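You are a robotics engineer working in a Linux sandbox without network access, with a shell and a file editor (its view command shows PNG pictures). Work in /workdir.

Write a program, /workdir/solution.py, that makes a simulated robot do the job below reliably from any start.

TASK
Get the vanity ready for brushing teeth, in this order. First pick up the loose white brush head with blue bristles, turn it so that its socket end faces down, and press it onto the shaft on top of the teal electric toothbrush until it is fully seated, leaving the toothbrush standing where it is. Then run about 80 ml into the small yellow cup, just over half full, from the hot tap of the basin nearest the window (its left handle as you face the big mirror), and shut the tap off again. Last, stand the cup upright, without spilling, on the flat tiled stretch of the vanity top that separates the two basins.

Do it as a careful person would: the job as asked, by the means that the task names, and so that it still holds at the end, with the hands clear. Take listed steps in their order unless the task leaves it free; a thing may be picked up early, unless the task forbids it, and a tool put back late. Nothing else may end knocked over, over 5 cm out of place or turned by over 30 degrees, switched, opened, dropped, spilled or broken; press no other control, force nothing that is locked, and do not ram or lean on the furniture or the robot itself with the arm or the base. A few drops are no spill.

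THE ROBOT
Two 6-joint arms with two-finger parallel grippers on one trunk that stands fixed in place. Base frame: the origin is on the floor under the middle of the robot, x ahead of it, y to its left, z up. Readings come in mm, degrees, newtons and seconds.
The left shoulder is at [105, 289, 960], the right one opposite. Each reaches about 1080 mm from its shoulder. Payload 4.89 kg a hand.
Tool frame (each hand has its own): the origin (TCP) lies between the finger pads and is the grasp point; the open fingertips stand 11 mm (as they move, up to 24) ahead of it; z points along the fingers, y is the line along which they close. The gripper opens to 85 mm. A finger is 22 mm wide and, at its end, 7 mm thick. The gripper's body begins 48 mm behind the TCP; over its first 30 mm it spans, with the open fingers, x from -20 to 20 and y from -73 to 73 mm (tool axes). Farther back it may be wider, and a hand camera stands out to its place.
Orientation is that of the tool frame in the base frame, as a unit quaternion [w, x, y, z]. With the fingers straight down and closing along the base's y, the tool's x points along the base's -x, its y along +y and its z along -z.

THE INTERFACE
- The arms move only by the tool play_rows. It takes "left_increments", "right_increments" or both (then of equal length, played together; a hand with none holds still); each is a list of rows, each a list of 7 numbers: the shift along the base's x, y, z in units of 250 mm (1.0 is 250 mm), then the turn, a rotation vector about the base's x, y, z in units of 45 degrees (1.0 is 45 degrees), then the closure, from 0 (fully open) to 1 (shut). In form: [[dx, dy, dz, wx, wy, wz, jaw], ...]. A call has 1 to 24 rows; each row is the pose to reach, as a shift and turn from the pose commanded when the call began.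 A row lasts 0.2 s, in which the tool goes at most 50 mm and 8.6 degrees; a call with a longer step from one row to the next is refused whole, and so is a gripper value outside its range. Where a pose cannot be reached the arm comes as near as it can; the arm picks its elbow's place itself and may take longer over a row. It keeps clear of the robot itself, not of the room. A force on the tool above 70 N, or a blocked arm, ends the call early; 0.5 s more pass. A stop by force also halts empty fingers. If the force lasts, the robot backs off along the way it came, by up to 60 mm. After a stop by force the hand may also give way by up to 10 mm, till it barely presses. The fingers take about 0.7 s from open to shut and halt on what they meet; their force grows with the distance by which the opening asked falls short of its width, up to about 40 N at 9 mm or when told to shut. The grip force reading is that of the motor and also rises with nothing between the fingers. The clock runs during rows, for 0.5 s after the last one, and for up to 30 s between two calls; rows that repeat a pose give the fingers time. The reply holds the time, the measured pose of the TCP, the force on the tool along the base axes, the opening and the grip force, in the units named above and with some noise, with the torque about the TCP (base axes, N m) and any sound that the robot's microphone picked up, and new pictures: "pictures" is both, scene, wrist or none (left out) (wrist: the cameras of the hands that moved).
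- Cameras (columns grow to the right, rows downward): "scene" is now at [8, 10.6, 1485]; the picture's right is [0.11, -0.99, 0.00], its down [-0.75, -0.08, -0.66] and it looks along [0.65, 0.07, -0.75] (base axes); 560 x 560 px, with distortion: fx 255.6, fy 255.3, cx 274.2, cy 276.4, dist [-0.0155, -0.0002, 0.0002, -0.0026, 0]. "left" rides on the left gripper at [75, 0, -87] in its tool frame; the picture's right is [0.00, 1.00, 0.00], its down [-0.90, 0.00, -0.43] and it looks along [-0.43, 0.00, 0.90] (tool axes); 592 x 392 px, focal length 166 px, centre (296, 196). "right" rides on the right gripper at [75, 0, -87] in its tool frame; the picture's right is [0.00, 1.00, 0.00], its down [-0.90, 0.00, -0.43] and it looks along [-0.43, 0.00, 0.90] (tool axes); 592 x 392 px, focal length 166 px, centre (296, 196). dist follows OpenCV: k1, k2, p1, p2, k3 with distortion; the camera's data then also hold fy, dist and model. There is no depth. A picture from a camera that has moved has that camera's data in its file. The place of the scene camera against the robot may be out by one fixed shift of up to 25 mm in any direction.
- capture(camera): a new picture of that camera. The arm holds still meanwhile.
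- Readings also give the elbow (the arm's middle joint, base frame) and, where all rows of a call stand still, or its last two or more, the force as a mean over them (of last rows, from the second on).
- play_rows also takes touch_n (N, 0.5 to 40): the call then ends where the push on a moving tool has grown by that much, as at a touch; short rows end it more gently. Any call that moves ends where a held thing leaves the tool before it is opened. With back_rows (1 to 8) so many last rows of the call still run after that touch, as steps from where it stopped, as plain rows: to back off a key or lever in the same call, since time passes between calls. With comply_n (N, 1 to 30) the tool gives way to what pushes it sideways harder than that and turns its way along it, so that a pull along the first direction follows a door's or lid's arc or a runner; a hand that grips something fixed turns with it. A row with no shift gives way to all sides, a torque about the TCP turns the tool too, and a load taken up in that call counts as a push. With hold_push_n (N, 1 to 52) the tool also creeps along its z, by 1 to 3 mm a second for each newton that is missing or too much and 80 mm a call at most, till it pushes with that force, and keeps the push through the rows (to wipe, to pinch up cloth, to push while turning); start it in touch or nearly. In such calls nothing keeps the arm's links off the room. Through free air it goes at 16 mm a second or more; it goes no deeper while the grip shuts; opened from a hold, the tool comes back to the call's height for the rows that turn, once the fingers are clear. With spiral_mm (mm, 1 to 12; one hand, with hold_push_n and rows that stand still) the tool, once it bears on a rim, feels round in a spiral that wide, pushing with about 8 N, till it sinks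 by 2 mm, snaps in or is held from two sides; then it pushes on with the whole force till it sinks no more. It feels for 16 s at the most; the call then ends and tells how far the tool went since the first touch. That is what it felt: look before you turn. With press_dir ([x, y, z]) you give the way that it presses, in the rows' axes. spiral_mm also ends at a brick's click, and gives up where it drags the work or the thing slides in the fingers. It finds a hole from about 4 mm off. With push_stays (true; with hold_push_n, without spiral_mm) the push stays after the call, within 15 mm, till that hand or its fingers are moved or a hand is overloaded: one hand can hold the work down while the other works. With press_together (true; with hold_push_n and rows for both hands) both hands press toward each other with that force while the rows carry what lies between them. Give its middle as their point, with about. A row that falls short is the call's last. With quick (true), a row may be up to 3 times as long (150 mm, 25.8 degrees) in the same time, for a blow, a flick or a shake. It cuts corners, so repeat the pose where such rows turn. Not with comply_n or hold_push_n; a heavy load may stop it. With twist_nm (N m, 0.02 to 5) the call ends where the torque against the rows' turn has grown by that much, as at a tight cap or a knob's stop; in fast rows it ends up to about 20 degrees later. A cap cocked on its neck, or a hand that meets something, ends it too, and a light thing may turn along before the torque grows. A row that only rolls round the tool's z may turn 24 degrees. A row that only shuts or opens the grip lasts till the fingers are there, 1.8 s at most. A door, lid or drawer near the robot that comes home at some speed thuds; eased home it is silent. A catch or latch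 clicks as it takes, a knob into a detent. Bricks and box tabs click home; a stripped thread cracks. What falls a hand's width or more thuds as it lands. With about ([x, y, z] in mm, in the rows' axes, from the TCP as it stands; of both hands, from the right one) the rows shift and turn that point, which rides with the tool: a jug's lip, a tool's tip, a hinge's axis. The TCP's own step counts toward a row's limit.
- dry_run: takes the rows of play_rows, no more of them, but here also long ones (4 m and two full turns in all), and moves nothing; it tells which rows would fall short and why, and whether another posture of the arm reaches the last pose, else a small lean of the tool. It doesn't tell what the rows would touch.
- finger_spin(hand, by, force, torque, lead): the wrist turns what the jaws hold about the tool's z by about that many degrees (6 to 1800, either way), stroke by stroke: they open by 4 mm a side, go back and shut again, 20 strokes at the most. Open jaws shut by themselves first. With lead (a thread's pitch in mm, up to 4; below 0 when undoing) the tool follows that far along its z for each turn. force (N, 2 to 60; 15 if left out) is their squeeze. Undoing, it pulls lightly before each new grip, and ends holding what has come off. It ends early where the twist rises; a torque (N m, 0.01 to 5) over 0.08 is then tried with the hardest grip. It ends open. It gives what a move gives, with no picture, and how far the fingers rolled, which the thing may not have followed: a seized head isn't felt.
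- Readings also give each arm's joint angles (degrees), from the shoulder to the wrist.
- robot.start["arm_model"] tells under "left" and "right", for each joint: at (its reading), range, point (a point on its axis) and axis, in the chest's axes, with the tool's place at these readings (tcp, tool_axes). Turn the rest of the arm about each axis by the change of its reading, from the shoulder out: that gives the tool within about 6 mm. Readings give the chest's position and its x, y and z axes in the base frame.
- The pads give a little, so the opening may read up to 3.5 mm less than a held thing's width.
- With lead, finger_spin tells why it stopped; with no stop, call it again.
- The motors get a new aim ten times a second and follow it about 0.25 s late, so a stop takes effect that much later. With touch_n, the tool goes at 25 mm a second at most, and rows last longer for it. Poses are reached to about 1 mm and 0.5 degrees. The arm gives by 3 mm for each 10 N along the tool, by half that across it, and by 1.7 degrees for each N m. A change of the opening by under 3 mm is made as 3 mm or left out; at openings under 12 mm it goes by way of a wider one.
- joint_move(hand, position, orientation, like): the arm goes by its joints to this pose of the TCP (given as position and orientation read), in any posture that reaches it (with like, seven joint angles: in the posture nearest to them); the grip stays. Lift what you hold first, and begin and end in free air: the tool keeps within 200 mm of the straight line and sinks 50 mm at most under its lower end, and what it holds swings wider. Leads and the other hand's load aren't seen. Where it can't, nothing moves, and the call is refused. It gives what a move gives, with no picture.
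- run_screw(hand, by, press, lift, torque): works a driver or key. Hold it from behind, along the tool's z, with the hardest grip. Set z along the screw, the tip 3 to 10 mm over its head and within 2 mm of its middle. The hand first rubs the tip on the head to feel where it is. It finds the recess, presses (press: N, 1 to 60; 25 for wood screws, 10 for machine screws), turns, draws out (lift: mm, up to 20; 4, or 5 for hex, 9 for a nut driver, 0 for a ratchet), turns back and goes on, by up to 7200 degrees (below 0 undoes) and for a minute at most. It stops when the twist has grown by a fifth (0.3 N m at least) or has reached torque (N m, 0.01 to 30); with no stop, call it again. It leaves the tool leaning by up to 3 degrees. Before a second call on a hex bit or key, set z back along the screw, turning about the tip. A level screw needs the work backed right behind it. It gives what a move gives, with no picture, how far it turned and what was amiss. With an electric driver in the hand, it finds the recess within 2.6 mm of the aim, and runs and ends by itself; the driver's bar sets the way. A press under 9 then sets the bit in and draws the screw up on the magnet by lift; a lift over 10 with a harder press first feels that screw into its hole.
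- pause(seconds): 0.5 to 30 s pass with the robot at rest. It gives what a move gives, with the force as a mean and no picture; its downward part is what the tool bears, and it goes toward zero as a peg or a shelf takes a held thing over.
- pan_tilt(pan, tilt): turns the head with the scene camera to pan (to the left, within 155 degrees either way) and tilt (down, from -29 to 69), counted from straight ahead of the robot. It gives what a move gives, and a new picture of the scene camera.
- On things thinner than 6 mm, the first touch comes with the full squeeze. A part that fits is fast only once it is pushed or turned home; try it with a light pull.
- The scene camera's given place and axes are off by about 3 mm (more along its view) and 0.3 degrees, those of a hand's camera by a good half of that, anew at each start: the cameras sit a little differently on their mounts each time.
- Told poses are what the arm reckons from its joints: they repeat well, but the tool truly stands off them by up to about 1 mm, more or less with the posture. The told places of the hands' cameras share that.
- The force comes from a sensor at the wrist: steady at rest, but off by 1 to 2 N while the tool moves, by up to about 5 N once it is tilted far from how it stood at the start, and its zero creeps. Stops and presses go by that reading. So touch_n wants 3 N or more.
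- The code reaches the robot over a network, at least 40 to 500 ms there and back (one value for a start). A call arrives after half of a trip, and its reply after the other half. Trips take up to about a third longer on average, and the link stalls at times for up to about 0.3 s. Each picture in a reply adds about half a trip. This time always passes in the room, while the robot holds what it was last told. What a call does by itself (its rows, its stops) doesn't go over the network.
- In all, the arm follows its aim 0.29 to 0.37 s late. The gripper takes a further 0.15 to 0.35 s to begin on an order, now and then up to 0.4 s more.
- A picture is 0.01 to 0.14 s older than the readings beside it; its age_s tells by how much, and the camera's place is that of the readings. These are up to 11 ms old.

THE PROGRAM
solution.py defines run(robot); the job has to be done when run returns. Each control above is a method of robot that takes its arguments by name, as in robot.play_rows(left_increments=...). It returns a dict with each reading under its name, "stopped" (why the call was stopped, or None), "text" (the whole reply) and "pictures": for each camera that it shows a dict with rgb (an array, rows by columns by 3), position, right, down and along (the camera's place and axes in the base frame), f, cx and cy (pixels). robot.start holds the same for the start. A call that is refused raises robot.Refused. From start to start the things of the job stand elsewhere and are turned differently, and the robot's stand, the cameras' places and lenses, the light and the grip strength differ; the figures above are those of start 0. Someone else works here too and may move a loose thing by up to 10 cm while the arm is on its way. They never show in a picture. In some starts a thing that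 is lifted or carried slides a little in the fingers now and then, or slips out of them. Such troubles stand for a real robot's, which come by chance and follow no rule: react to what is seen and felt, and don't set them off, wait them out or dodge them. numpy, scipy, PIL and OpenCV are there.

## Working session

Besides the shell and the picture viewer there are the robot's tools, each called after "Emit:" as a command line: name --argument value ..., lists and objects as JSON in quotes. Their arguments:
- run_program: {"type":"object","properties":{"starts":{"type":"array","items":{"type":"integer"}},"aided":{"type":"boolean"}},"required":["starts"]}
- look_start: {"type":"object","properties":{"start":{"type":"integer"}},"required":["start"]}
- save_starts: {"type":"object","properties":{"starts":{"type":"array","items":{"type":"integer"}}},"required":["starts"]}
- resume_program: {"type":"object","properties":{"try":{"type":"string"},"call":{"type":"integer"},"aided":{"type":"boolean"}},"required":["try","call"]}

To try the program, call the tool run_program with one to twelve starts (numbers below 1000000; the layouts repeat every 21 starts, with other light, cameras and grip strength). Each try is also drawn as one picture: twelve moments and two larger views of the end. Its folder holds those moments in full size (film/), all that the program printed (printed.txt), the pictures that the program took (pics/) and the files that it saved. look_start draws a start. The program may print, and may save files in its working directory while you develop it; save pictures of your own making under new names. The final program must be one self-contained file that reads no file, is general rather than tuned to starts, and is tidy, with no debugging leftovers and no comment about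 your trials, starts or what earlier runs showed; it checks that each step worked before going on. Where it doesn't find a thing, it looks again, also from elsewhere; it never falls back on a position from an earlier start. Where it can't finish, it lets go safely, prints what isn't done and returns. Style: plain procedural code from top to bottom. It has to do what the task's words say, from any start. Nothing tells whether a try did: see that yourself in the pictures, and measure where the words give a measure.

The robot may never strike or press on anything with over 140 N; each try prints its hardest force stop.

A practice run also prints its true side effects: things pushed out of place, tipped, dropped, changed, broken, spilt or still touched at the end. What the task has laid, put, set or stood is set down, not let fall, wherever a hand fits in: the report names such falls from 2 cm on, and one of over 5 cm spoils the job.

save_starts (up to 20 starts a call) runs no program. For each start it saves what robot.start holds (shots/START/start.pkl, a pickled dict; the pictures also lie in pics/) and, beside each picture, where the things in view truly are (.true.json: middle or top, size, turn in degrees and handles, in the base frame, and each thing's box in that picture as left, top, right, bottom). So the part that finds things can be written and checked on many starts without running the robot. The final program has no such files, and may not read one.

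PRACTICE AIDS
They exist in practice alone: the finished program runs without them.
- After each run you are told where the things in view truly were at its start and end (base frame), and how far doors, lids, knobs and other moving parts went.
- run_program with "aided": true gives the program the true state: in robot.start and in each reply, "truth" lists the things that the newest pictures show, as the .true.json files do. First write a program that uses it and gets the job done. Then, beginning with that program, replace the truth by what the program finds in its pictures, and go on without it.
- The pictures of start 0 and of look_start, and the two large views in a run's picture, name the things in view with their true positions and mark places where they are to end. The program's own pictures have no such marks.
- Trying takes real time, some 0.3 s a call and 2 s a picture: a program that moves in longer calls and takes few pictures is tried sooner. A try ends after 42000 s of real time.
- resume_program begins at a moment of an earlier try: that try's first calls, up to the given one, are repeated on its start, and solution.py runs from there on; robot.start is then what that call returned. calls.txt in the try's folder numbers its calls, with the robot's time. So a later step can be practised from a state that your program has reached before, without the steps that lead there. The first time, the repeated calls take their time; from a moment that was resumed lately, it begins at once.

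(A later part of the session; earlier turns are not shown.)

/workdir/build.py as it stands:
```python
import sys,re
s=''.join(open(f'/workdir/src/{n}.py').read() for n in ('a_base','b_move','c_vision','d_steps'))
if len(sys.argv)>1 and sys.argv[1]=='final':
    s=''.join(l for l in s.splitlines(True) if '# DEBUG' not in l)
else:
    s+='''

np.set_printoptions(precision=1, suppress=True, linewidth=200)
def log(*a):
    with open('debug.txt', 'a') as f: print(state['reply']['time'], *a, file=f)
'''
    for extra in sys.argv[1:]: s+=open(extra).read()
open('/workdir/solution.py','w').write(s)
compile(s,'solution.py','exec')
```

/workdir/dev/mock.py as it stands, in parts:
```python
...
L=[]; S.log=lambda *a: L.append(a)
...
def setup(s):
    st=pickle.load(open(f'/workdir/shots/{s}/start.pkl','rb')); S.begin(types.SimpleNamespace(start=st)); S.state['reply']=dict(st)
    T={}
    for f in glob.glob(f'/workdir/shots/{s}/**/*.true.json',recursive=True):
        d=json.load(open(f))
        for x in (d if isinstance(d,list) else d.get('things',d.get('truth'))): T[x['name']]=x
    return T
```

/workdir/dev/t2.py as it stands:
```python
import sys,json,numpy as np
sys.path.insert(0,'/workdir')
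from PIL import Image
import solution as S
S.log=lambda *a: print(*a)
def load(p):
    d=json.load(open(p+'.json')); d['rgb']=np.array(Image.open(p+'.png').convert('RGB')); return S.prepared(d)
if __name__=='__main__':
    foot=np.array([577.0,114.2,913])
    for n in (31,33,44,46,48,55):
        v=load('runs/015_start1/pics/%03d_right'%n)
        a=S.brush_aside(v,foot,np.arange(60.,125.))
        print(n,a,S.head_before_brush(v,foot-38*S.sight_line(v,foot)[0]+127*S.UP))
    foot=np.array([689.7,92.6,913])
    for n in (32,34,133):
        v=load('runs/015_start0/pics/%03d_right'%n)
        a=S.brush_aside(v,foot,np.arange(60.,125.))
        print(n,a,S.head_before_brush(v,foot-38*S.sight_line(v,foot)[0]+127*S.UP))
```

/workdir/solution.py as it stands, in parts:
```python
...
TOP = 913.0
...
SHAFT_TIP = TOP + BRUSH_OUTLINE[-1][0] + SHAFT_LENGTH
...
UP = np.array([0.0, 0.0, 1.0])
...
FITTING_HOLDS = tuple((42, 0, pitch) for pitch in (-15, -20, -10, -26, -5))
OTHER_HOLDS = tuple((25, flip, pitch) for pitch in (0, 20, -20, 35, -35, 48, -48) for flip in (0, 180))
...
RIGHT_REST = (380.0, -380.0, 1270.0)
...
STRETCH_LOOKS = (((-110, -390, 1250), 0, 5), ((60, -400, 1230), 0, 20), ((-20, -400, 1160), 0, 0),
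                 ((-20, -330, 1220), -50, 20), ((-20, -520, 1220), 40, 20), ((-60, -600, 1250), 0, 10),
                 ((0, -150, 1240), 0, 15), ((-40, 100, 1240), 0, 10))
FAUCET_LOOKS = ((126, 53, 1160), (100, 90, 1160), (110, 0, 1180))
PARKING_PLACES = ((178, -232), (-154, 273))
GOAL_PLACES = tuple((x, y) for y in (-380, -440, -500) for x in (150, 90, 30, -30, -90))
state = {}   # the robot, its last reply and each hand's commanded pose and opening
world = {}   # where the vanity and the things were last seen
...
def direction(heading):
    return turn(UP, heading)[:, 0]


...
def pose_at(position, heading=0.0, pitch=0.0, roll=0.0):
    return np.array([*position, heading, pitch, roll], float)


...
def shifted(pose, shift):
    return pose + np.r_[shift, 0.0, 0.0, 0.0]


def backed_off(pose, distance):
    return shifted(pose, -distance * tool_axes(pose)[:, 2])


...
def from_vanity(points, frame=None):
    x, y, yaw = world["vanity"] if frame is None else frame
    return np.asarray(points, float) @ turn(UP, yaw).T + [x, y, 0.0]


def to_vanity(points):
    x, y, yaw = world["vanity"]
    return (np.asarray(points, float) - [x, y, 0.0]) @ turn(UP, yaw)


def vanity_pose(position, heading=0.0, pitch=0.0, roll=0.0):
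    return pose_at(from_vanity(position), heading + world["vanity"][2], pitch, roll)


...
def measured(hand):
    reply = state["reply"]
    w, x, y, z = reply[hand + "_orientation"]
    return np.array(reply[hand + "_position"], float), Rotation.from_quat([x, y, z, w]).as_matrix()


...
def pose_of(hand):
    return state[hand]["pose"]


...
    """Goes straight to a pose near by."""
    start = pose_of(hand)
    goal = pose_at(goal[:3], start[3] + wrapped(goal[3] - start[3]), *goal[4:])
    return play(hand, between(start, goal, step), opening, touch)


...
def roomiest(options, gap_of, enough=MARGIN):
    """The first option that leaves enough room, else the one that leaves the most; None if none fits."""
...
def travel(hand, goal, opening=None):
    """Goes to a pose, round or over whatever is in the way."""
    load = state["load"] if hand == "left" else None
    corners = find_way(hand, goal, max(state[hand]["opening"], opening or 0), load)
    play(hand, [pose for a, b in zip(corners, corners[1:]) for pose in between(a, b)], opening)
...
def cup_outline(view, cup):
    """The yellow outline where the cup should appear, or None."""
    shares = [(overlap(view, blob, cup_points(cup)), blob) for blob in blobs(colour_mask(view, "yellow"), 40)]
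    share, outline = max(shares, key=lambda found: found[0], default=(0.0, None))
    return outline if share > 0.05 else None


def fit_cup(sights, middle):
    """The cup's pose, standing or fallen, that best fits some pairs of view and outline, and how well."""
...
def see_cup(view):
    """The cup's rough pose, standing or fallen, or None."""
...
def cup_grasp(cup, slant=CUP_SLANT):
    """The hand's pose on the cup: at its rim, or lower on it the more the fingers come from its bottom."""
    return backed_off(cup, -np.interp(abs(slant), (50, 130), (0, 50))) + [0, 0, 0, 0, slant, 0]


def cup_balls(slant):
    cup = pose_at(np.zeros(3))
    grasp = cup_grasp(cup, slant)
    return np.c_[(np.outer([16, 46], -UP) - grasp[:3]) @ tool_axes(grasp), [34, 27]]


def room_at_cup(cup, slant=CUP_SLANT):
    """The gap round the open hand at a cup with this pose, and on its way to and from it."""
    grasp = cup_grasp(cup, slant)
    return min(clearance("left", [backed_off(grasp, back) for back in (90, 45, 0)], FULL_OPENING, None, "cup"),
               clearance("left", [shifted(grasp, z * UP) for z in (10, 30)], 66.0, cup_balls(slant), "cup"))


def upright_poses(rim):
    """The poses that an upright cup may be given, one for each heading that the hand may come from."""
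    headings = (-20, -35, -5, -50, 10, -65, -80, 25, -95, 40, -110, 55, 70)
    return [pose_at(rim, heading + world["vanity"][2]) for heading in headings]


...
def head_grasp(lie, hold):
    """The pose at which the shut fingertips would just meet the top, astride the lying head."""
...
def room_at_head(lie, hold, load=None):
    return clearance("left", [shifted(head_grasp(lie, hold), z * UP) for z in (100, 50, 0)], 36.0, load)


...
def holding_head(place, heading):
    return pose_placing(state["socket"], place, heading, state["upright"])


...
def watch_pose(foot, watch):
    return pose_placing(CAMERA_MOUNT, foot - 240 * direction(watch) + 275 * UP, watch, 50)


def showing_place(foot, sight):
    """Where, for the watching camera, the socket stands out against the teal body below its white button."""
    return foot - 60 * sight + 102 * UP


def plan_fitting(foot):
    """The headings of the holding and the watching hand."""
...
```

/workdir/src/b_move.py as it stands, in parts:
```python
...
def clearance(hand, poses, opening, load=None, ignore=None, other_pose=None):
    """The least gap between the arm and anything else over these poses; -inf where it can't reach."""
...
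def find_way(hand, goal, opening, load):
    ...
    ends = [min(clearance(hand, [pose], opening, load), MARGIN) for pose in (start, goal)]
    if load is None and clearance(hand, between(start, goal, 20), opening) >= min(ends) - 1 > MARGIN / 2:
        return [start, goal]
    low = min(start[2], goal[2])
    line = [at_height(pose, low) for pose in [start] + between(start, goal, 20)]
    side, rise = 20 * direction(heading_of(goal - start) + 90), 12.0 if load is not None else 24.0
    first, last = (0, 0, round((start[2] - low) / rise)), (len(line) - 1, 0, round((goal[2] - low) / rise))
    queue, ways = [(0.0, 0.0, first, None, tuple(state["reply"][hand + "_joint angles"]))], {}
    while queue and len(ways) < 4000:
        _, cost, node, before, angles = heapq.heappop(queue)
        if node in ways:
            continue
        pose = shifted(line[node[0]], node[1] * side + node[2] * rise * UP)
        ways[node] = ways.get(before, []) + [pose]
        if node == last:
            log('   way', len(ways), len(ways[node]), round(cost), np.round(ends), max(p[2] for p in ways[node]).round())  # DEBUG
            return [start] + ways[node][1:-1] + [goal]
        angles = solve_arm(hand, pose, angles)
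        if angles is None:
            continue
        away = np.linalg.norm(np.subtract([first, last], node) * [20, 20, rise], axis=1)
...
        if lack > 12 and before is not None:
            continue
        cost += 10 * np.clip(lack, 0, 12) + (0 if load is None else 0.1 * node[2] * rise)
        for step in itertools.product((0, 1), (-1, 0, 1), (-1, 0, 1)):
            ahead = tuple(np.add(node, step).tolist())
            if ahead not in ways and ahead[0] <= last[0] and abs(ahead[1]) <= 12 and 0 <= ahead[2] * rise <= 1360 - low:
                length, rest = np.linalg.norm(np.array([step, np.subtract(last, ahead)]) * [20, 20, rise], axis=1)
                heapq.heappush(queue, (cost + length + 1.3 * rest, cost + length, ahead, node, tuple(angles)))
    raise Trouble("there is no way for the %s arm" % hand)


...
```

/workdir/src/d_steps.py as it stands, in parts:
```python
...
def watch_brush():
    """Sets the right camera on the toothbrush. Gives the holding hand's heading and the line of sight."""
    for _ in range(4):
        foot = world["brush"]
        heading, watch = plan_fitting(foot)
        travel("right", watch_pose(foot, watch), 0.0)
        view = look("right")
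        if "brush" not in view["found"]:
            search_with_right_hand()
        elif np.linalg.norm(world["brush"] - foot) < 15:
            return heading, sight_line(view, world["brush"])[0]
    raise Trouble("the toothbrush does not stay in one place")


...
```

```bash
cd /workdir; cat > dev/m1.py <<'E'
import sys; sys.path.insert(0,'/workdir/dev')
from mock import *
from solution import *
import solution as S
play=S.play
def clutter(T):
    c=np.array(T['orange cleaning cloth']['centre']); return np.array([[c[0]+x,c[1]+y,12,TOP+45] for x in range(-110,111,16) for y in range(-110,95,16) if abs(x)+abs(y)<130]+[[730,c[1]-211,40,TOP+210]],float)
def prepare(s):
    T=setup(s); g=T['grey cleaning cloth']['centre']; d=np.array([g[0]-529,g[1]-337])
    world['vanity']=np.r_[np.array([714,517])+d,0.]
    world['brush']=np.r_[T['electric toothbrush']['centre'][:2],TOP]; world['cup']=pose_at([*T['rinse cup']['centre'][:2],TOP+70])
    if 'orange cleaning cloth' in T: world['clutter']=clutter(T)
    move('right',pose_at(RIGHT_REST)); move('left',vanity_pose(*STRETCH_LOOKS[0]))
    return d
def tr(tag,hand,goal,op=None):
    L.clear(); t=time.process_time()
    try: travel(hand,goal,op)
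    except Trouble as e: print('  FAIL',tag,e,end=''); move(hand,goal); return
    w=[l for l in L if 'way' in l[0]]
    if w: print(' %s[%d n%d e%s z%.0f %.1fs]'%(tag,w[0][1],w[0][2],w[0][4],w[0][5],time.process_time()-t),end='')
if __name__=='__main__':
  for s in range(21):
    d=prepare(s); print(s,end=':')
    lie=np.array([580+d[0],190+d[1],0.])
    hold=roomiest(FITTING_HOLDS+OTHER_HOLDS,lambda h: room_at_head(lie,h),4.0); print(hold,L[-1][1],end='')
    g=head_grasp(lie,hold); tr('head','left',shifted(g,100*UP),36.); move('left',g,opening=0.)
    axes=measured('left')[1]; socket=(np.r_[lie[:2],TOP+7]-shifted(g,UP)[:3])@axes*[1,0,1]; along=direction(lie[2])@axes
    state.update(load_name='head',load=np.array([[*(socket+t*along),9] for t in range(7,70,14)]),socket=socket,upright=90.+hold[2]); move('left',shifted(g,20*UP))
    foot=world['brush']; h,w=plan_fitting(foot); print(' fit',h,w,L[-1][1],end='')
    tr('watch','right',watch_pose(foot,w),0.); tr('show','left',holding_head(showing_place(foot,direction(w))+60*UP,h))
    move('left',holding_head(showing_place(foot,direction(w)),h)); move('left',holding_head([*foot[:2],SHAFT_TIP-16],h))
    state.update(load=None,load_name=None,head_on=True); move('left',backed_off(pose_of('left'),60),opening=45.)
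    tr('rest','right',pose_at(RIGHT_REST),85.); tr('look','left',vanity_pose(*STRETCH_LOOKS[1]),85.)
    tr('tap','left',vanity_pose(FAUCET_LOOKS[0],0,20),85.); state['tap_open']=True
    cup=roomiest(upright_poses(world['cup'][:3]),room_at_cup); print(' cup',cup[3],L[-1][1],end='')
    tr('cup','left',backed_off(cup_grasp(cup),90)); move('left',shifted(cup_grasp(cup),15*UP),opening=50.); state.update(load_name='cup',load=cup_balls(25.),slant=25.)
    tr('basin','left',vanity_pose([-16,16,940],0,25))
    for places in (PARKING_PLACES,GOAL_PLACES):
        c=roomiest([c for p in places for c in upright_poses(from_vanity([*p,TOP+70]))],lambda c:min(room_at_cup(c,25.),room_at_cup(c,35.))); print(' put',to_vanity(c[:3])[:2],c[3],L[-1][1],end='')
        tr('put','left',shifted(cup_grasp(c),15*UP))
    print()
E
time python dev/m1.py
```

```text
0:(42, 0, -15) 32.3 fit -45.0 45.0 24.8 show[708 n18 e[20. 20.] z1127 2.2s] look[15 n14 e[20. 20.] z1222 0.1s] cup -35.0 20.1 basin[203 n21 e[20. 12.] z1024 0.5s] put [ 178. -232.] -35.0 24.1 put[297 n18 e[12. 20.] z1024 0.7s] put [ 150. -380.] -20.0 25.2 put[9 n9 e[20. 20.] z998 0.0s]
1:(42, 0, -15) 34.0 fit -45.0 45.0 31.5 show[909 n18 e[20. 20.] z1127 3.1s] look[19 n16 e[20. 20.] z1222 0.1s] cup -20.0 42.5 basin[262 n21 e[20. 12.] z1024 0.7s] put [ 178. -232.] -35.0 24.1 put[297 n18 e[13. 20.] z1024 0.8s] put [ 150. -380.] -20.0 43.5 put[9 n9 e[20. 20.] z998 0.0s]
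2:(42, 0, -15) 34.0 fit -45.0 45.0 31.5 show[749 n19 e[20. 20.] z1127 2.2s] cup -20.0 32.4 basin[149 n18 e[20. 12.] z1024 0.4s] put [ 178. -232.] -35.0 24.1 put[297 n18 e[13. 20.] z1024 0.7s] put [ 150. -380.] -20.0 43.6 put[9 n9 e[20. 20.] z998 0.0s]
3:(42, 0, -15) 34.0 fit -65.0 25.0 31.5 show[1668 n23 e[20. 20.] z1127 5.6s] look[23 n20 e[20. 20.] z1222 0.2s] cup -65.0 24.4 basin[340 n24 e[20. 12.] z1024 1.1s] put [ 178. -232.] -35.0 24.1 put[297 n18 e[12. 20.] z1024 0.9s] put [ 150. -380.] -20.0 43.6 put[9 n9 e[20. 20.] z998 0.0s]
4:(42, 0, -15) 22.8 fit -45.0 45.0 25.0 show[749 n18 e[20. 20.] z1127 2.5s] cup -20.0 23.9 basin[255 n21 e[20. 12.] z1024 0.7s] put [ 178. -232.] -35.0 24.1 put[297 n18 e[12. 20.] z1024 0.8s] put [ 150. -380.] -20.0 43.6 put[9 n9 e[20. 20.] z998 0.0s]
5:(42, 0, -10) 11.1 fit -75.0 15.0 31.9 watch[29 n29 e[ 20. -27.] z1262 0.2s] show[1721 n28 e[-6. 20.] z1115 5.4s] look[22 n18 e[20. 20.] z1239 0.2s] cup -110.0 12.0 basin[485 n26 e[20. 12.] z1024 1.5s] put [ 178. -232.] -35.0 24.1 put[297 n18 e[12. 20.] z1024 0.8s] put [ 150. -380.] -65.0 25.3 put[9 n9 e[20. 20.] z998 0.0s]
6:(42, 0, -15) 34.0 fit -45.0 45.0 31.6 show[929 n18 e[20. 20.] z1127 3.4s] look[20 n17 e[20. 20.] z1222 0.1s] cup -20.0 43.9 basin[374 n24 e[20. 12.] z1024 1.1s] put [ 178. -232.] -35.0 24.1 put[297 n18 e[13. 20.] z1024 0.7s] put [ 150. -380.] -20.0 43.6 put[9 n9 e[20. 20.] z998 0.0s]
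7:(42, 0, -15) 26.4 fit -45.0 45.0 30.8 show[632 n18 e[20. 20.] z1127 1.6s] look[17 n14 e[20. 20.] z1222 0.1s] cup -20.0 14.4 basin[97 n18 e[17. 12.] z1024 0.2s] put [ 178. -232.] -35.0 24.1 put[297 n18 e[12. 20.] z1024 0.6s] put [ 150. -380.] -20.0 43.6 put[9 n9 e[20. 20.] z998 0.0s]
8:(42, 0, -15) 34.0 fit -65.0 25.0 31.4 show[1120 n21 e[20. 20.] z1127 3.2s] look[22 n19 e[20. 20.] z1222 0.2s] cup -20.0 43.9 basin[273 n23 e[20. 12.] z1024 0.8s] put [ 178. -232.] -35.0 24.1 put[297 n18 e[13. 20.] z1024 0.8s] put [ 150. -380.] -20.0 43.6 put[9 n9 e[20. 20.] z998 0.0s]
9:(42, 0, -15) 34.0 fit -45.0 45.0 31.5 show[1023 n18 e[20. 20.] z1127 3.7s] look[21 n18 e[20. 20.] z1222 0.1s] cup -20.0 43.6 basin[143 n19 e[20. 12.] z1024 0.4s] put [ 178. -232.] -35.0 24.1 put[297 n18 e[13. 20.] z1024 0.8s] put [ 150. -380.] -20.0 43.6 put[9 n9 e[20. 20.] z998 0.0s]
10:(42, 0, -15) 34.0 fit -45.0 45.0 31.5 show[779 n20 e[20. 20.] z1127 2.4s] cup -20.0 44.0 basin[232 n22 e[20. 12.] z1024 0.6s] put [ 178. -232.] -35.0 24.1 put[297 n18 e[12. 20.] z1024 0.8s] put [ 150. -380.] -20.0 43.6 put[9 n9 e[20. 20.] z998 0.0s]
11:(42, 0, -15) 26.4 fit -45.0 45.0 31.5 show[797 n19 e[20. 20.] z1127 2.7s] look[19 n16 e[20. 20.] z1222 0.2s] cup -20.0 44.0 basin[306 n22 e[20. 12.] z1024 0.9s] put [ 178. -232.] -35.0 24.1 put[297 n18 e[13. 20.] z1024 0.7s] put [ 150. -380.] -20.0 33.6 put[9 n9 e[20. 20.] z998 0.0s]
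12:(42, 0, -15) 34.0 fit -45.0 45.0 31.4 show[831 n18 e[20. 20.] z1127 2.8s] look[19 n16 e[20. 20.] z1222 0.1s] cup -20.0 44.0 basin[364 n26 e[20. 12.] z1024 0.7s] put [ 178. -232.] -35.0 24.1 put[297 n18 e[13. 20.] z1024 0.5s] put [ 150. -380.] -20.0 43.5 put[9 n9 e[20. 20.] z998 0.0s]
13:(42, 0, -15) 25.2 head[24 n13 e[20. 19.] z1255 0.1s] fit -45.0 45.0 25.6 show[607 n18 e[20. 20.] z1127 1.3s] look[17 n14 e[20. 20.] z1222 0.1s] cup -35.0 31.1 basin[346 n25 e[20. 12.] z1024 0.6s] put [ 178. -232.] -35.0 24.1 put[297 n18 e[13. 20.] z1024 0.5s] put [ 150. -380.] -20.0 40.4 put[9 n9 e[20. 20.] z998 0.0s]
14:(42, 0, -15) 24.0 fit -45.0 45.0 27.9 watch[29 n29 e[20.  3.] z1262 0.2s] show[677 n18 e[ 8. 20.] z1127 2.3s] cup 10.0 19.5 cup[102 n27 e[20. 20.] z1161 0.4s] basin[510 n26 e[20. 12.] z1024 1.5s] put [ 178. -232.] -35.0 24.1 put[297 n18 e[12. 20.] z1024 0.8s] put [ -30. -380.] -20.0 25.2 put[206 n15 e[20. 20.] z1022 0.6s]
15:(42, 0, -15) 34.0 fit -45.0 45.0 31.6 show[730 n18 e[20. 20.] z1127 2.2s] cup -20.0 43.9 basin[280 n23 e[20. 12.] z1024 0.7s] put [ 178. -232.] -35.0 24.1 put[297 n18 e[13. 20.] z1024 0.6s] put [ 150. -380.] -20.0 43.6 put[9 n9 e[20. 20.] z998 0.0s]
16:(42, 0, -15) 34.0 fit -45.0 45.0 23.9 show[772 n18 e[20. 20.] z1127 1.6s] look[17 n14 e[20. 20.] z1222 0.1s] cup -20.0 22.7 basin[392 n26 e[20. 12.] z1024 0.9s] put [ 178. -232.] -35.0 24.1 put[297 n18 e[13. 20.] z1024 0.7s] put [ 150. -380.] -20.0 43.6 put[9 n9 e[20. 20.] z998 0.0s]
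17:(42, 0, -15) 34.0 fit -45.0 45.0 27.8 show[730 n18 e[20. 20.] z1127 1.9s] cup -20.0 44.0 basin[205 n19 e[20. 12.] z1024 0.5s] put [ 178. -232.] -35.0 24.1 put[297 n18 e[13. 20.] z1024 0.7s] put [ 150. -380.] -20.0 43.6 put[9 n9 e[20. 20.] z998 0.0s]
18:(42, 0, -15) 17.6 fit -45.0 45.0 31.5 show[778 n18 e[20. 20.] z1127 2.4s] look[20 n17 e[20. 20.] z1222 0.1s] cup -20.0 42.1 basin[169 n20 e[20. 12.] z1024 0.4s] put [ 178. -232.] -35.0 24.1 put[297 n18 e[12. 20.] z1024 0.5s] put [ 150. -380.] -20.0 43.6 put[9 n9 e[20. 20.] z998 0.0s]
19:(42, 0, -15) 34.0 fit -45.0 45.0 31.5 show[834 n18 e[20. 20.] z1127 2.0s] look[21 n18 e[20. 20.] z1222 0.1s] cup -20.0 37.9 basin[364 n26 e[20. 12.] z1024 0.7s] put [ 178. -232.] -35.0 24.1 put[297 n18 e[13. 20.] z1024 0.7s] put [ 150. -380.] -20.0 43.6 put[9 n9 e[20. 20.] z998 0.0s]
20:(42, 0, -15) 34.0 fit -75.0 15.0 31.2 show[1022 n22 e[20. 20.] z1127 2.5s] look[21 n18 e[20. 20.] z1222 0.1s] cup -20.0 44.0 basin[424 n27 e[20. 12.] z1024 0.9s] put [ 178. -232.] -35.0 24.1 put[297 n18 e[13. 20.] z1024 0.7s] put [ 150. -380.] -20.0 43.6 put[9 n9 e[20. 20.] z998 0.0s]
real	1m54.250s
user	1m47.479s
sys	0m0.228s
```

```bash
cd /workdir; python - <<'E'
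p='src/b_move.py'; s=open(p).read()
s=s.replace("0.1 * node[2] * rise)","0.1 * min(node[2] * rise, 60))").replace("len(ways) < 4000","len(ways) < 6000")
open(p,'w').write(s)
p='src/d_steps.py'; s=open(p).read()
s=s.replace('''        travel("right", watch_pose(foot, watch), 0.0)
''','''        if clearance("right", [watch_pose(foot, watch)], 0.0) < 10:
            travel("left", holding_head(showing_place(foot, direction(watch)) + 60 * UP, heading))
        travel("right", watch_pose(foot, watch), 0.0)
''')
open(p,'w').write(s)
E
python build.py; cat > dev/t9.py <<'E'
import sys,time,numpy as np
sys.path.insert(0,'/workdir'); sys.path.insert(0,'/workdir/dev')
import solution as S
from t2 import load
np.set_printoptions(precision=1,suppress=True,linewidth=200)
for run,van,ns in (('019_start6',(714,567,0),(138,141,144,146)),('019_start13',(664,517,0),(152,154,158,160)),('019_start13',(664,517,0),(8,10,118,136)),):
    S.world['vanity']=np.array(van,float); sights=[]; print(run)
    for n in ns:
        v=load('runs/%s/pics/%03d_left'%(run,n)); t=time.time(); c=S.see_cup(v); print(n,v['position'],c,round(time.time()-t,1))
        if c is not None: sights.append((v,S.cup_outline(v,c))); cup=c
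    t=time.time(); c,f=S.fit_cup(sights,S.backed_off(cup,-35)[:3]); print('middle',S.backed_off(c,-35),round(time.time()-t,1))
E
python dev/t9.py
```

```text
019_start6
   cup fit 1 [ 974.2  245.8  954.2 -169.    85.8    0. ] 0.952 [np.float64(0.918)]
138 [ 743.4  619.3 1216. ] [ 974.2  245.8  954.2 -169.    85.8    0. ] 1.3
   cup fit 1 [ 948.9  221.2  958.  -170.6  101.5    0. ] 0.961 [np.float64(0.915)]
141 [ 520.5  177.4 1329.6] [ 948.9  221.2  958.  -170.6  101.5    0. ] 2.2
   cup fit 1 [ 970.3  225.1  945.4 -179.   105.8    0. ] 0.972 [np.float64(0.936)]
144 [ 797.8  267.4 1111.8] [ 970.3  225.1  945.4 -179.   105.8    0. ] 1.4
   cup fit 1 [ 965.2  222.5  950.5 -170.   103.7    0. ] 0.968 [np.float64(0.917)]
146 [ 672.4  166.4 1287.4] [ 965.2  222.5  950.5 -170.   103.7    0. ] 1.3
   cup fit 4 [ 982.2  225.7  940.9 -170.3   85.7    0. ] 0.918 [np.float64(0.819)]
middle [ 947.8  219.9  938.3 -170.3   85.7    0. ] 1.0
019_start13
   cup fit 1 [873.   36.8 947.4 148.6  94.2   0. ] 0.968 [np.float64(0.92)]
152 [ 469.3  124.5 1330.4] [873.   36.8 947.4 148.6  94.2   0. ] 1.2
   cup fit 1 [871.5  38.5 948.2 148.4 106.2   0. ] 0.972 [np.float64(0.917)]
154 [ 620.5  116.8 1286.3] [871.5  38.5 948.2 148.4 106.2   0. ] 1.8
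   cup fit 1 [878.7  36.3 942.3 146.6  97.9   0. ] 0.979 [np.float64(0.931)]
158 [ 711.2  101.5 1112.4] [878.7  36.3 942.3 146.6  97.9   0. ] 2.8
   cup fit 1 [880.3  35.6 942.4 145.7  92.5   0. ] 0.98 [np.float64(0.962)]
160 [ 731.4  100.5 1062.5] [880.3  35.6 942.4 145.7  92.5   0. ] 1.9
   cup fit 4 [881.8  34.4 942.2 145.4  89.7   0. ] 0.955 [np.float64(0.89)]
middle [853.   54.2 942.  145.4  89.7   0. ] 1.2
019_start13
   cup fit 1 [833.9  91.2 933.6 171.2 102.4   0. ] 0.961 [np.float64(0.939)]
8 [ 468.9  131.4 1330.5] [833.9  91.2 933.6 171.2 102.4   0. ] 2.2
   cup fit 1 [796.4  97.6 977.9 153.3   1.1   0. ] 0.975 [np.float64(0.951)]
10 [ 621.6  122.  1286.4] [796.4  97.6 977.9 153.3   1.1   0. ] 1.7
   cup fit 1 [803.1  95.  969.6 -34.9  -5.6   0. ] 0.963 [np.float64(0.872)]
118 [ 620.8  120.3 1286.7] [803.1  95.  969.6 -34.9  -5.6   0. ] 1.7
   cup fit 1 [ 793.6   99.5  983.  -112.1   -1.3    0. ] 0.973 [np.float64(0.877)]
136 [ 675.3  181.3 1111.8] [ 793.6   99.5  983.  -112.1   -1.3    0. ] 1.2
   cup fit 4 [796.5  97.6 978.1 165.8   1.2   0. ] 0.946 [np.float64(0.864)]
middle [795.8  97.8 943.1 165.8   1.2   0. ] 0.9
```

```bash
cd /workdir && ls && wc -l src/*.py solution.py && cat build.py && cat src/a_base.py
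```

```text
build.py
dev
pics
runs
shots
solution.py
src
start0
tab.py
   143 src/a_base.py
   265 src/b_move.py
   381 src/c_vision.py
   690 src/d_steps.py
  1484 solution.py
  2963 total
import sys,re
s=''.join(open(f'/workdir/src/{n}.py').read() for n in ('a_base','b_move','c_vision','d_steps'))
if len(sys.argv)>1 and sys.argv[1]=='final':
    s=''.join(l for l in s.splitlines(True) if '# DEBUG' not in l)
else:
    s+='''

np.set_printoptions(precision=1, suppress=True, linewidth=200)
def log(*a):
    with open('debug.txt', 'a') as f: print(state['reply']['time'], *a, file=f)
'''
    for extra in sys.argv[1:]: s+=open(extra).read()
open('/workdir/solution.py','w').write(s)
compile(s,'solution.py','exec')
"""Fit the brush head on the toothbrush, run 80 ml of hot water into the cup, stand the cup down.

Lengths are in mm, angles in degrees. A pose is [x, y, z, heading, pitch, roll] of a TCP in the
base frame: at zero angles the fingers point down, and pitch leans them toward the heading.
The cup's pose is that of a tool at the middle of its rim that points at its bottom.
The vanity's frame has its origin under the middle of the window-side basin, x toward the big
mirror and y toward the window.
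"""
import contextlib
import heapq
import itertools

import cv2
import numpy as np
from scipy.optimize import minimize
from scipy.spatial.transform import Rotation

# The vanity, in its own frame.
TOP = 913.0
BASIN_RADII, BASIN_RIM = (218.0, 256.0), TOP + 12
BOWL_X, BOWL_RADII = -33.0, (128.0, 176.0, 148.0)
FRONT_X, MIRROR_X, WALL_Y = -272.0, 274.0, 373.0
STRETCH_X, STRETCH_Y = (-234.0, 246.0), (-857.0, -297.0)
HOT_PIVOT, COLD_PIVOT, LEVER_Z = (174.0, 116.0), (174.0, -84.0), 970.0
TRICKLE = 10.0   # the lever's angle for a gentle stream
SPOUT_Y, STREAM_X = 16.0, 34.0
SPOUT_PROFILE = ((50.0, 1001.0), (80.0, 1029.0), (113.0, 1042.0), (191.0, 1042.0))
HUNG_CLOTH = ((-235.0, -183.0, 75.0), (-150.0, -186.0, 60.0), (-85.0, -189.0, 48.0))   # x, y, radius

# The things: outlines as (height, radius).
BRUSH_OUTLINE = ((0.0, 15.0), (55.0, 15.0), (127.0, 13.0), (150.0, 8.2))
SHAFT_LENGTH = 16.0
SHAFT_TIP = TOP + BRUSH_OUTLINE[-1][0] + SHAFT_LENGTH
HEAD_LENGTH, HEAD_RADIUS = 70.0, 7.0
SEATED_TOP = SHAFT_TIP - SHAFT_LENGTH + HEAD_LENGTH
CUP_OUTLINE = ((0.0, 22.0), (70.0, 33.0))
CUP_HEIGHT, CUP_WALL, CUP_BOTTOM = CUP_OUTLINE[-1][0], 1.5, 2.0
CUP_LYING = 81.0   # the tilt of its axis when it lies on its side
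WANTED_ML = 80.0

# The hands.
FULL_OPENING = 85.0
CAMERA_MOUNT = np.array([75.0, 0.0, -87.0])
UP = np.array([0.0, 0.0, 1.0])
CUP_SLANT = 25.0   # of the fingers to the cup's axis
# Holds on the lying head, as (distance from its socket end, turn of the hand, pitch).
FITTING_HOLDS = tuple((42, 0, pitch) for pitch in (-15, -20, -10, -26, -5))
OTHER_HOLDS = tuple((25, flip, pitch) for pitch in (0, 20, -20, 35, -35, 48, -48) for flip in (0, 180))
MARGIN = 20.0
JOINT_LOW = (-165, -46, 0, 4, -64, -145, -165)   # within these angles an arm keeps off the trunk and itself
JOINT_HIGH = (165, 110, 0, 155, 270, 145, 165)

# Places in the base frame: the right hand's rest, and where the left hand first looks for the basin.
RIGHT_REST = (380.0, -380.0, 1270.0)
FIRST_LOOKS = ((650, 400, 1250), (600, 550, 1280), (560, 250, 1280))

# Places in the vanity's frame: viewpoints (with heading and pitch), and where the cup may stand.
STRETCH_LOOKS = (((-110, -390, 1250), 0, 5), ((60, -400, 1230), 0, 20), ((-20, -400, 1160), 0, 0),
                 ((-20, -330, 1220), -50, 20), ((-20, -520, 1220), 40, 20), ((-60, -600, 1250), 0, 10),
                 ((0, -150, 1240), 0, 15), ((-40, 100, 1240), 0, 10))
FAUCET_LOOKS = ((126, 53, 1160), (100, 90, 1160), (110, 0, 1180))
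PARKING_PLACES = ((178, -232), (-154, 273))
GOAL_PLACES = tuple((x, y) for y in (-380, -440, -500) for x in (150, 90, 30, -30, -90))

state = {}   # the robot, its last reply and each hand's commanded pose and opening
world = {}   # where the vanity and the things were last seen


class Trouble(Exception):
    """A step did not go as it should."""


# ---------------------------------------------------------------- geometry

def turn(axis, degrees):
    return cv2.Rodrigues(np.radians(degrees) * np.asarray(axis, float))[0]


def direction(heading):
    return turn(UP, heading)[:, 0]


def heading_of(vector):
    return np.degrees(np.arctan2(vector[1], vector[0]))


def wrapped(heading):
    return (heading + 180) % 360 - 180


def pose_at(position, heading=0.0, pitch=0.0, roll=0.0):
    return np.array([*position, heading, pitch, roll], float)


def tool_axes(pose):
    return turn(UP, pose[3]) @ turn([0, -1, 0], pose[4]) @ np.diag([-1.0, 1.0, -1.0]) @ turn(UP, pose[5])


def pose_placing(tool_point, place, heading, pitch, roll=0.0):
    """The pose that brings a point of the tool frame to a place."""
    pose = pose_at(place, heading, pitch, roll)
    return shifted(pose, -tool_axes(pose) @ tool_point)


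def shifted(pose, shift):
    return pose + np.r_[shift, 0.0, 0.0, 0.0]


def backed_off(pose, distance):
    return shifted(pose, -distance * tool_axes(pose)[:, 2])


def at_height(pose, z):
    return shifted(pose, (z - pose[2]) * UP)


def from_vanity(points, frame=None):
    x, y, yaw = world["vanity"] if frame is None else frame
    return np.asarray(points, float) @ turn(UP, yaw).T + [x, y, 0.0]


def to_vanity(points):
    x, y, yaw = world["vanity"]
    return (np.asarray(points, float) - [x, y, 0.0]) @ turn(UP, yaw)


def vanity_pose(position, heading=0.0, pitch=0.0, roll=0.0):
    return pose_at(from_vanity(position), heading + world["vanity"][2], pitch, roll)


def circle(radius, z, count=32):
    angles = np.linspace(0, 2 * np.pi, count, endpoint=False)
    return np.c_[radius * np.cos(angles), radius * np.sin(angles), np.full(count, z)]


def climb(score, start, steps):
    """The best point near start, and its score."""
    simplex = np.vstack([start, start + np.diag(np.asarray(steps, float))])
    found = minimize(lambda x: -score(x), start, method="Nelder-Mead",
                     options={"initial_simplex": simplex, "xatol": 0.05, "fatol": 1e-4})
    return found.x, -found.fun
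```

```bash
cd /workdir && cat src/b_move.py
```

```text
# ---------------------------------------------------------------- moving

def measured(hand):
    reply = state["reply"]
    w, x, y, z = reply[hand + "_orientation"]
    return np.array(reply[hand + "_position"], float), Rotation.from_quat([x, y, z, w]).as_matrix()


def begin(robot):
    state.clear()
    world.clear()
    state.update(robot=robot, reply=robot.start, load=None, load_name=None, head_on=False, seated=False,
                 tap_open=False, lever=None, lever_lag=0.0, trickle=TRICKLE, flow=None, filled=False)
    for hand in ("left", "right"):
        position, axes = measured(hand)
        heading = heading_of(axes[:, 1]) - 90
        pitch = np.degrees(np.arctan2(axes[:, 2] @ direction(heading), -axes[2, 2]))
        state[hand] = {"pose": pose_at(position, heading, pitch), "axes": axes,
                       "opening": FULL_OPENING, "camera_aside": 0.0}


def pose_of(hand):
    return state[hand]["pose"]


def width():
    return state["reply"]["left_gripper_width"]


def wait(seconds):
    state["reply"] = state["robot"].pause(seconds=seconds)


def between(start, goal, step=45.0, angle=8.0):
    change = goal - start
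    count = int(np.ceil(max(np.linalg.norm(change[:3]) / step, np.abs(change[3:]).sum() / angle, 1)))
    return [start + change * k / count for k in range(1, count + 1)]


def play(hand, poses, opening=None, touch=None):
    """Goes through the poses, one a row. Tells whether a touch of so many newtons ended the move."""
    arm = state[hand]
    if opening is not None:
        arm["opening"] = opening
    if not np.allclose(arm["axes"], tool_axes(arm["pose"]), atol=0.005):
        poses = [arm["pose"]] + poses
    for first in range(0, len(poses), 24):
        part = poses[first:first + 24]
        rows = [[*((pose - arm["pose"])[:3] / 250).tolist(),
                 *(Rotation.from_matrix(tool_axes(pose) @ arm["axes"].T).as_rotvec(degrees=True) / 45).tolist(),
                 1 - arm["opening"] / FULL_OPENING] for pose in part]
        guard = {} if touch is None else {"touch_n": touch}
        reply = state["reply"] = state["robot"].play_rows(**{hand + "_increments": rows}, **guard)
        position, axes = measured(hand)
        pose, stopped = part[-1], reply["stopped"]
        if not stopped and "out of reach" in reply["text"]:
            stopped = "the %s arm did not get where it should" % hand
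        if stopped:
            log('stop', hand, stopped[:150], position, reply[hand + '_force'])  # DEBUG
            path = [point for a, b in zip([arm["pose"]] + part, part) for point in between(a, b, 0.25, 0.5)]
            pose = min(path, key=lambda p: np.linalg.norm(p[:3] - position) + 50 * np.abs(tool_axes(p) - axes).max())
        touched = bool(stopped) and "as much as was asked" in stopped
        if stopped and not touched:
            arm.update(pose=np.r_[position, pose[3:]], axes=axes)
            raise Trouble(stopped)
        arm.update(pose=pose, axes=tool_axes(pose))
        if touched:
            return True
    return False


def move(hand, goal, step=45.0, opening=None, touch=None):
    """Goes straight to a pose near by."""
    start = pose_of(hand)
    goal = pose_at(goal[:3], start[3] + wrapped(goal[3] - start[3]), *goal[4:])
    return play(hand, between(start, goal, step), opening, touch)


def set_fingers(opening, hand="left"):
    play(hand, [pose_of(hand)] * 6, opening)


def steer(tool_point, place):
    """Brings a point of the left tool frame over a place, to a fraction of a millimetre."""
    for _ in range(10):
        position, axes = measured("left")
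        miss = (place - position - axes @ tool_point) * [1, 1, 0]
        log('   steer', miss)  # DEBUG
        if np.linalg.norm(miss) < 0.4:
            return
        move("left", shifted(pose_of("left"), 0.8 * miss))


# ---------------------------------------------------------------- keeping clear

def arm_frames(hand, angles):
    """The TCP, the tool's axes and each joint's point and axis at these joint angles."""
    start = state["robot"].start
    model = start["arm_model"][hand]
    rotation, shift = np.array(start["chest axes"], float).T, np.array(start["chest position"], float)
    points, axes = [], []
    for point, axis, at, angle in zip(np.array(model["point"]), np.array(model["axis"]), model["at"], angles):
        points.append(rotation @ point + shift)
        axes.append(rotation @ axis)
        rotation = rotation @ turn(axis, angle - at)
        shift = points[-1] - rotation @ point
    return (rotation @ model["tcp"] + shift, rotation @ np.transpose(model["tool_axes"]),
            np.array(points), np.array(axes))


def solve_arm(hand, pose, angles):
    """The joint angles near the given ones that reach a pose, or None."""
    free, wanted = np.greater(JOINT_HIGH, JOINT_LOW), tool_axes(pose)
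    low, high = np.minimum(JOINT_LOW, angles), np.maximum(JOINT_HIGH, angles)
    angles = np.array(angles, float)
    for _ in range(25):
        tcp, tool, points, axes = arm_frames(hand, angles)
        error = np.r_[pose[:3] - tcp, 300 * Rotation.from_matrix(wanted @ tool.T).as_rotvec()]
        if np.linalg.norm(error) < 1:
            return angles
        jacobian = np.c_[np.cross(axes, tcp - points), 300 * axes][free]
        change = np.degrees(np.linalg.solve(jacobian @ jacobian.T + 25 * np.eye(len(jacobian)), jacobian @ error))
        angles[free] += change * min(1, 15 / np.abs(change).max())
        angles = np.clip(angles, low, high)
    return None


def arm_balls(hand, angles, opening, load=None):
    """Balls (x, y, z, radius) that enclose the fingers with their load, and those of hand and forearm."""
    tcp, tool, points, _ = arm_frames(hand, angles)
    share = opening / FULL_OPENING
    tip, knuckle = 24 - 13 * share ** 2.5, 43 + 11 * share
    finger = np.array([[0, opening / 2 + 4, tip - 9, 11], [0, opening / 2 + 8, tip - 28, 14]])
    link = np.array([[0, knuckle * (0.6 + 0.35 * share), -35, 20], [0, knuckle, -60, 20], [0, knuckle - 4, -85, 22]])
    fingers = np.vstack([finger, finger * [1, -1, 1, 1]] + ([] if load is None else [load]))
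    body = np.vstack([link, link * [1, -1, 1, 1], [
        [0, 0, -68, 28], [0, 0, -105, 40], [0, 0, -140, 42], [0, 0, -185, 45], [0, 0, -242, 58],
        [-36, 0, -98, 24], [80, 0, -96, 27], [45, 0, -105, 20]]])
    fingers, body = (np.c_[tcp + balls[:, :3] @ tool.T, balls[:, 3]] for balls in (fingers, body))
    forearm = np.vstack([np.linspace(points[3], points[4], 6), points[5]])
    return fingers, np.vstack([body, np.c_[forearm, np.full(len(forearm), 60.0)]])


def obstacles(ignore=None):
    """What stands on the vanity, as upright columns (x, y, radius, top)."""
    xs, zs = np.array(SPOUT_PROFILE).T
    fixed = [[x * (BASIN_RADII[0] - 25), y * (BASIN_RADII[1] - 25), 25, BASIN_RIM] for x, y, _ in circle(1, 0, 48)]
    fixed += [[*patch, TOP + 32] for patch in HUNG_CLOTH]
    fixed += [[x, SPOUT_Y, 27, np.interp(x + 20, xs, zs)] for x in range(72, 200, 25)]
    fixed += [[HOT_PIVOT[0], HOT_PIVOT[1] + y, 28, LEVER_Z + 2] for y in (0, 25, 50)]
    fixed += [[COLD_PIVOT[0], COLD_PIVOT[1] - y, 28, LEVER_Z + 2] for y in (0, 25, 50)]
    if state["tap_open"]:
        fixed.append([STREAM_X, SPOUT_Y, 4, zs[0]])
    fixed = np.array(fixed, float)
    columns = [np.c_[from_vanity(fixed[:, :3])[:, :2], fixed[:, 2:]], world.get("clutter", np.zeros((0, 4)))]
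    if "brush" in world and ignore != "brush":
        top = SEATED_TOP + 8 if state["head_on"] and state["load_name"] != "head" else SHAFT_TIP
        columns.append([[*world["brush"][:2], BRUSH_OUTLINE[0][1], top]])
    if "cup" in world and "cup" not in (ignore, state["load_name"]):
        x, y, z, _, pitch, _ = backed_off(world["cup"], -CUP_HEIGHT / 2)
        columns.append([[x, y, CUP_OUTLINE[-1][1] + 12 * abs(np.sin(np.radians(pitch))), z + CUP_HEIGHT / 2]])
    return np.vstack(columns)


def over_ground(points):
    """How far points lie clear of the top, the basin's rim and its bowl."""
    x, y, z = to_vanity(points).T
    level = np.where(np.hypot(x / BASIN_RADII[0], y / BASIN_RADII[1]) < 1, BASIN_RIM, TOP)
    spread = np.hypot((x - BOWL_X) / BOWL_RADII[0], y / BOWL_RADII[1])
    inside = BOWL_RADII[0] * (1 - np.hypot(spread, (level - z).clip(0) / BOWL_RADII[2]))
    return np.where(spread < 1, np.hypot(inside.clip(0), (z - level).clip(0)) + inside.clip(None, 0), z - level)


def other_arm(hand, pose=None):
    """The balls of the other arm, as it stands or at a pose; None where it can't reach that."""
    other = "right" if hand == "left" else "left"
    angles = state["reply"][other + "_joint angles"] if pose is None else reach(other, pose)
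    return None if angles is None else np.vstack(arm_balls(other, angles, state[other]["opening"]))


def reach(hand, pose):
    """The joint angles that an arm would have at a pose, or None."""
    angles = np.array(state["reply"][hand + "_joint angles"], float)
    angles[-1] = np.clip(angles[-1] + pose[3] - pose_of(hand)[3], JOINT_LOW[-1], JOINT_HIGH[-1])
    return solve_arm(hand, pose, angles)


def arm_gap(fingers, body, columns, other, hover):
    """The least gap round an arm's balls. Fingers and load have room enough at hover over the ground."""
    balls = np.vstack([fingers, body])
    aside = np.linalg.norm(balls[:, None, :2] - columns[:, :2], axis=2) - columns[:, 2]
    above = balls[:, None, 2] - columns[:, 3]
    to_columns = np.hypot(aside.clip(0), above.clip(0)) + np.maximum(aside, above).clip(None, 0)
    to_other = np.linalg.norm(balls[:, None, :3] - other[:, :3], axis=2) - other[:, 3]
    x, y, _ = to_vanity(balls[:, :3]).T
    to_ground = over_ground(balls[:, :3]) - balls[:, 3]
    to_ground[:len(fingers)] = MARGIN + 2 * (to_ground[:len(fingers)] - hover)
    return min(to_ground.min(), (np.c_[to_columns, to_other, MIRROR_X - x, WALL_Y - y].min(1) - balls[:, 3]).min())


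def clearance(hand, poses, opening, load=None, ignore=None, other_pose=None):
    """The least gap between the arm and anything else over these poses; -inf where it can't reach."""
    columns, other, angles, least = obstacles(ignore), other_arm(hand, other_pose), None, np.inf
    for pose in poses:
        angles = reach(hand, pose) if angles is None else solve_arm(hand, pose, angles)
        if angles is None or other is None:
            return -np.inf
        least = min(least, arm_gap(*arm_balls(hand, angles, opening, load), columns, other, -5.0))
    return least


def roomiest(options, gap_of, enough=MARGIN):
    """The first option that leaves enough room, else the one that leaves the most; None if none fits."""
    best, best_gap = None, -3.0
    for option in options:
        gap = gap_of(option)
        if gap > best_gap + 1:
            best, best_gap = option, gap
        if gap >= enough:
            break
    log('   room', round(best_gap, 1))  # DEBUG
    return best


def find_way(hand, goal, opening, load):
    """The corners of a short way to a pose that keeps clear of everything, and low with a load."""
    start, columns, other = pose_of(hand), obstacles(), other_arm(hand)
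    ends = [min(clearance(hand, [pose], opening, load), MARGIN) for pose in (start, goal)]
    if load is None and clearance(hand, between(start, goal, 20), opening) >= min(ends) - 1 > MARGIN / 2:
        return [start, goal]
    low = min(start[2], goal[2])
    line = [at_height(pose, low) for pose in [start] + between(start, goal, 20)]
    side, rise = 20 * direction(heading_of(goal - start) + 90), 12.0 if load is not None else 24.0
    first, last = (0, 0, round((start[2] - low) / rise)), (len(line) - 1, 0, round((goal[2] - low) / rise))
    queue, ways = [(0.0, 0.0, first, None, tuple(state["reply"][hand + "_joint angles"]))], {}
    while queue and len(ways) < 6000:
        _, cost, node, before, angles = heapq.heappop(queue)
        if node in ways:
            continue
        pose = shifted(line[node[0]], node[1] * side + node[2] * rise * UP)
        ways[node] = ways.get(before, []) + [pose]
        if node == last:
            log('   way', len(ways), len(ways[node]), round(cost), np.round(ends), max(p[2] for p in ways[node]).round())  # DEBUG
            return [start] + ways[node][1:-1] + [goal]
        angles = solve_arm(hand, pose, angles)
        if angles is None:
            continue
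        away = np.linalg.norm(np.subtract([first, last], node) * [20, 20, rise], axis=1)
        lack = min(MARGIN, *(ends + away / 4)) - arm_gap(*arm_balls(hand, angles, opening, load), columns, other, 12.0)
        if lack > 12 and before is not None:
            continue
        cost += 10 * np.clip(lack, 0, 12) + (0 if load is None else 0.1 * min(node[2] * rise, 60))
        for step in itertools.product((0, 1), (-1, 0, 1), (-1, 0, 1)):
            ahead = tuple(np.add(node, step).tolist())
            if ahead not in ways and ahead[0] <= last[0] and abs(ahead[1]) <= 12 and 0 <= ahead[2] * rise <= 1360 - low:
                length, rest = np.linalg.norm(np.array([step, np.subtract(last, ahead)]) * [20, 20, rise], axis=1)
                heapq.heappush(queue, (cost + length + 1.3 * rest, cost + length, ahead, node, tuple(angles)))
    raise Trouble("there is no way for the %s arm" % hand)


def travel(hand, goal, opening=None):
    """Goes to a pose, round or over whatever is in the way."""
    load = state["load"] if hand == "left" else None
    corners = find_way(hand, goal, max(state[hand]["opening"], opening or 0), load)
    play(hand, [pose for a, b in zip(corners, corners[1:]) for pose in between(a, b)], opening)
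```

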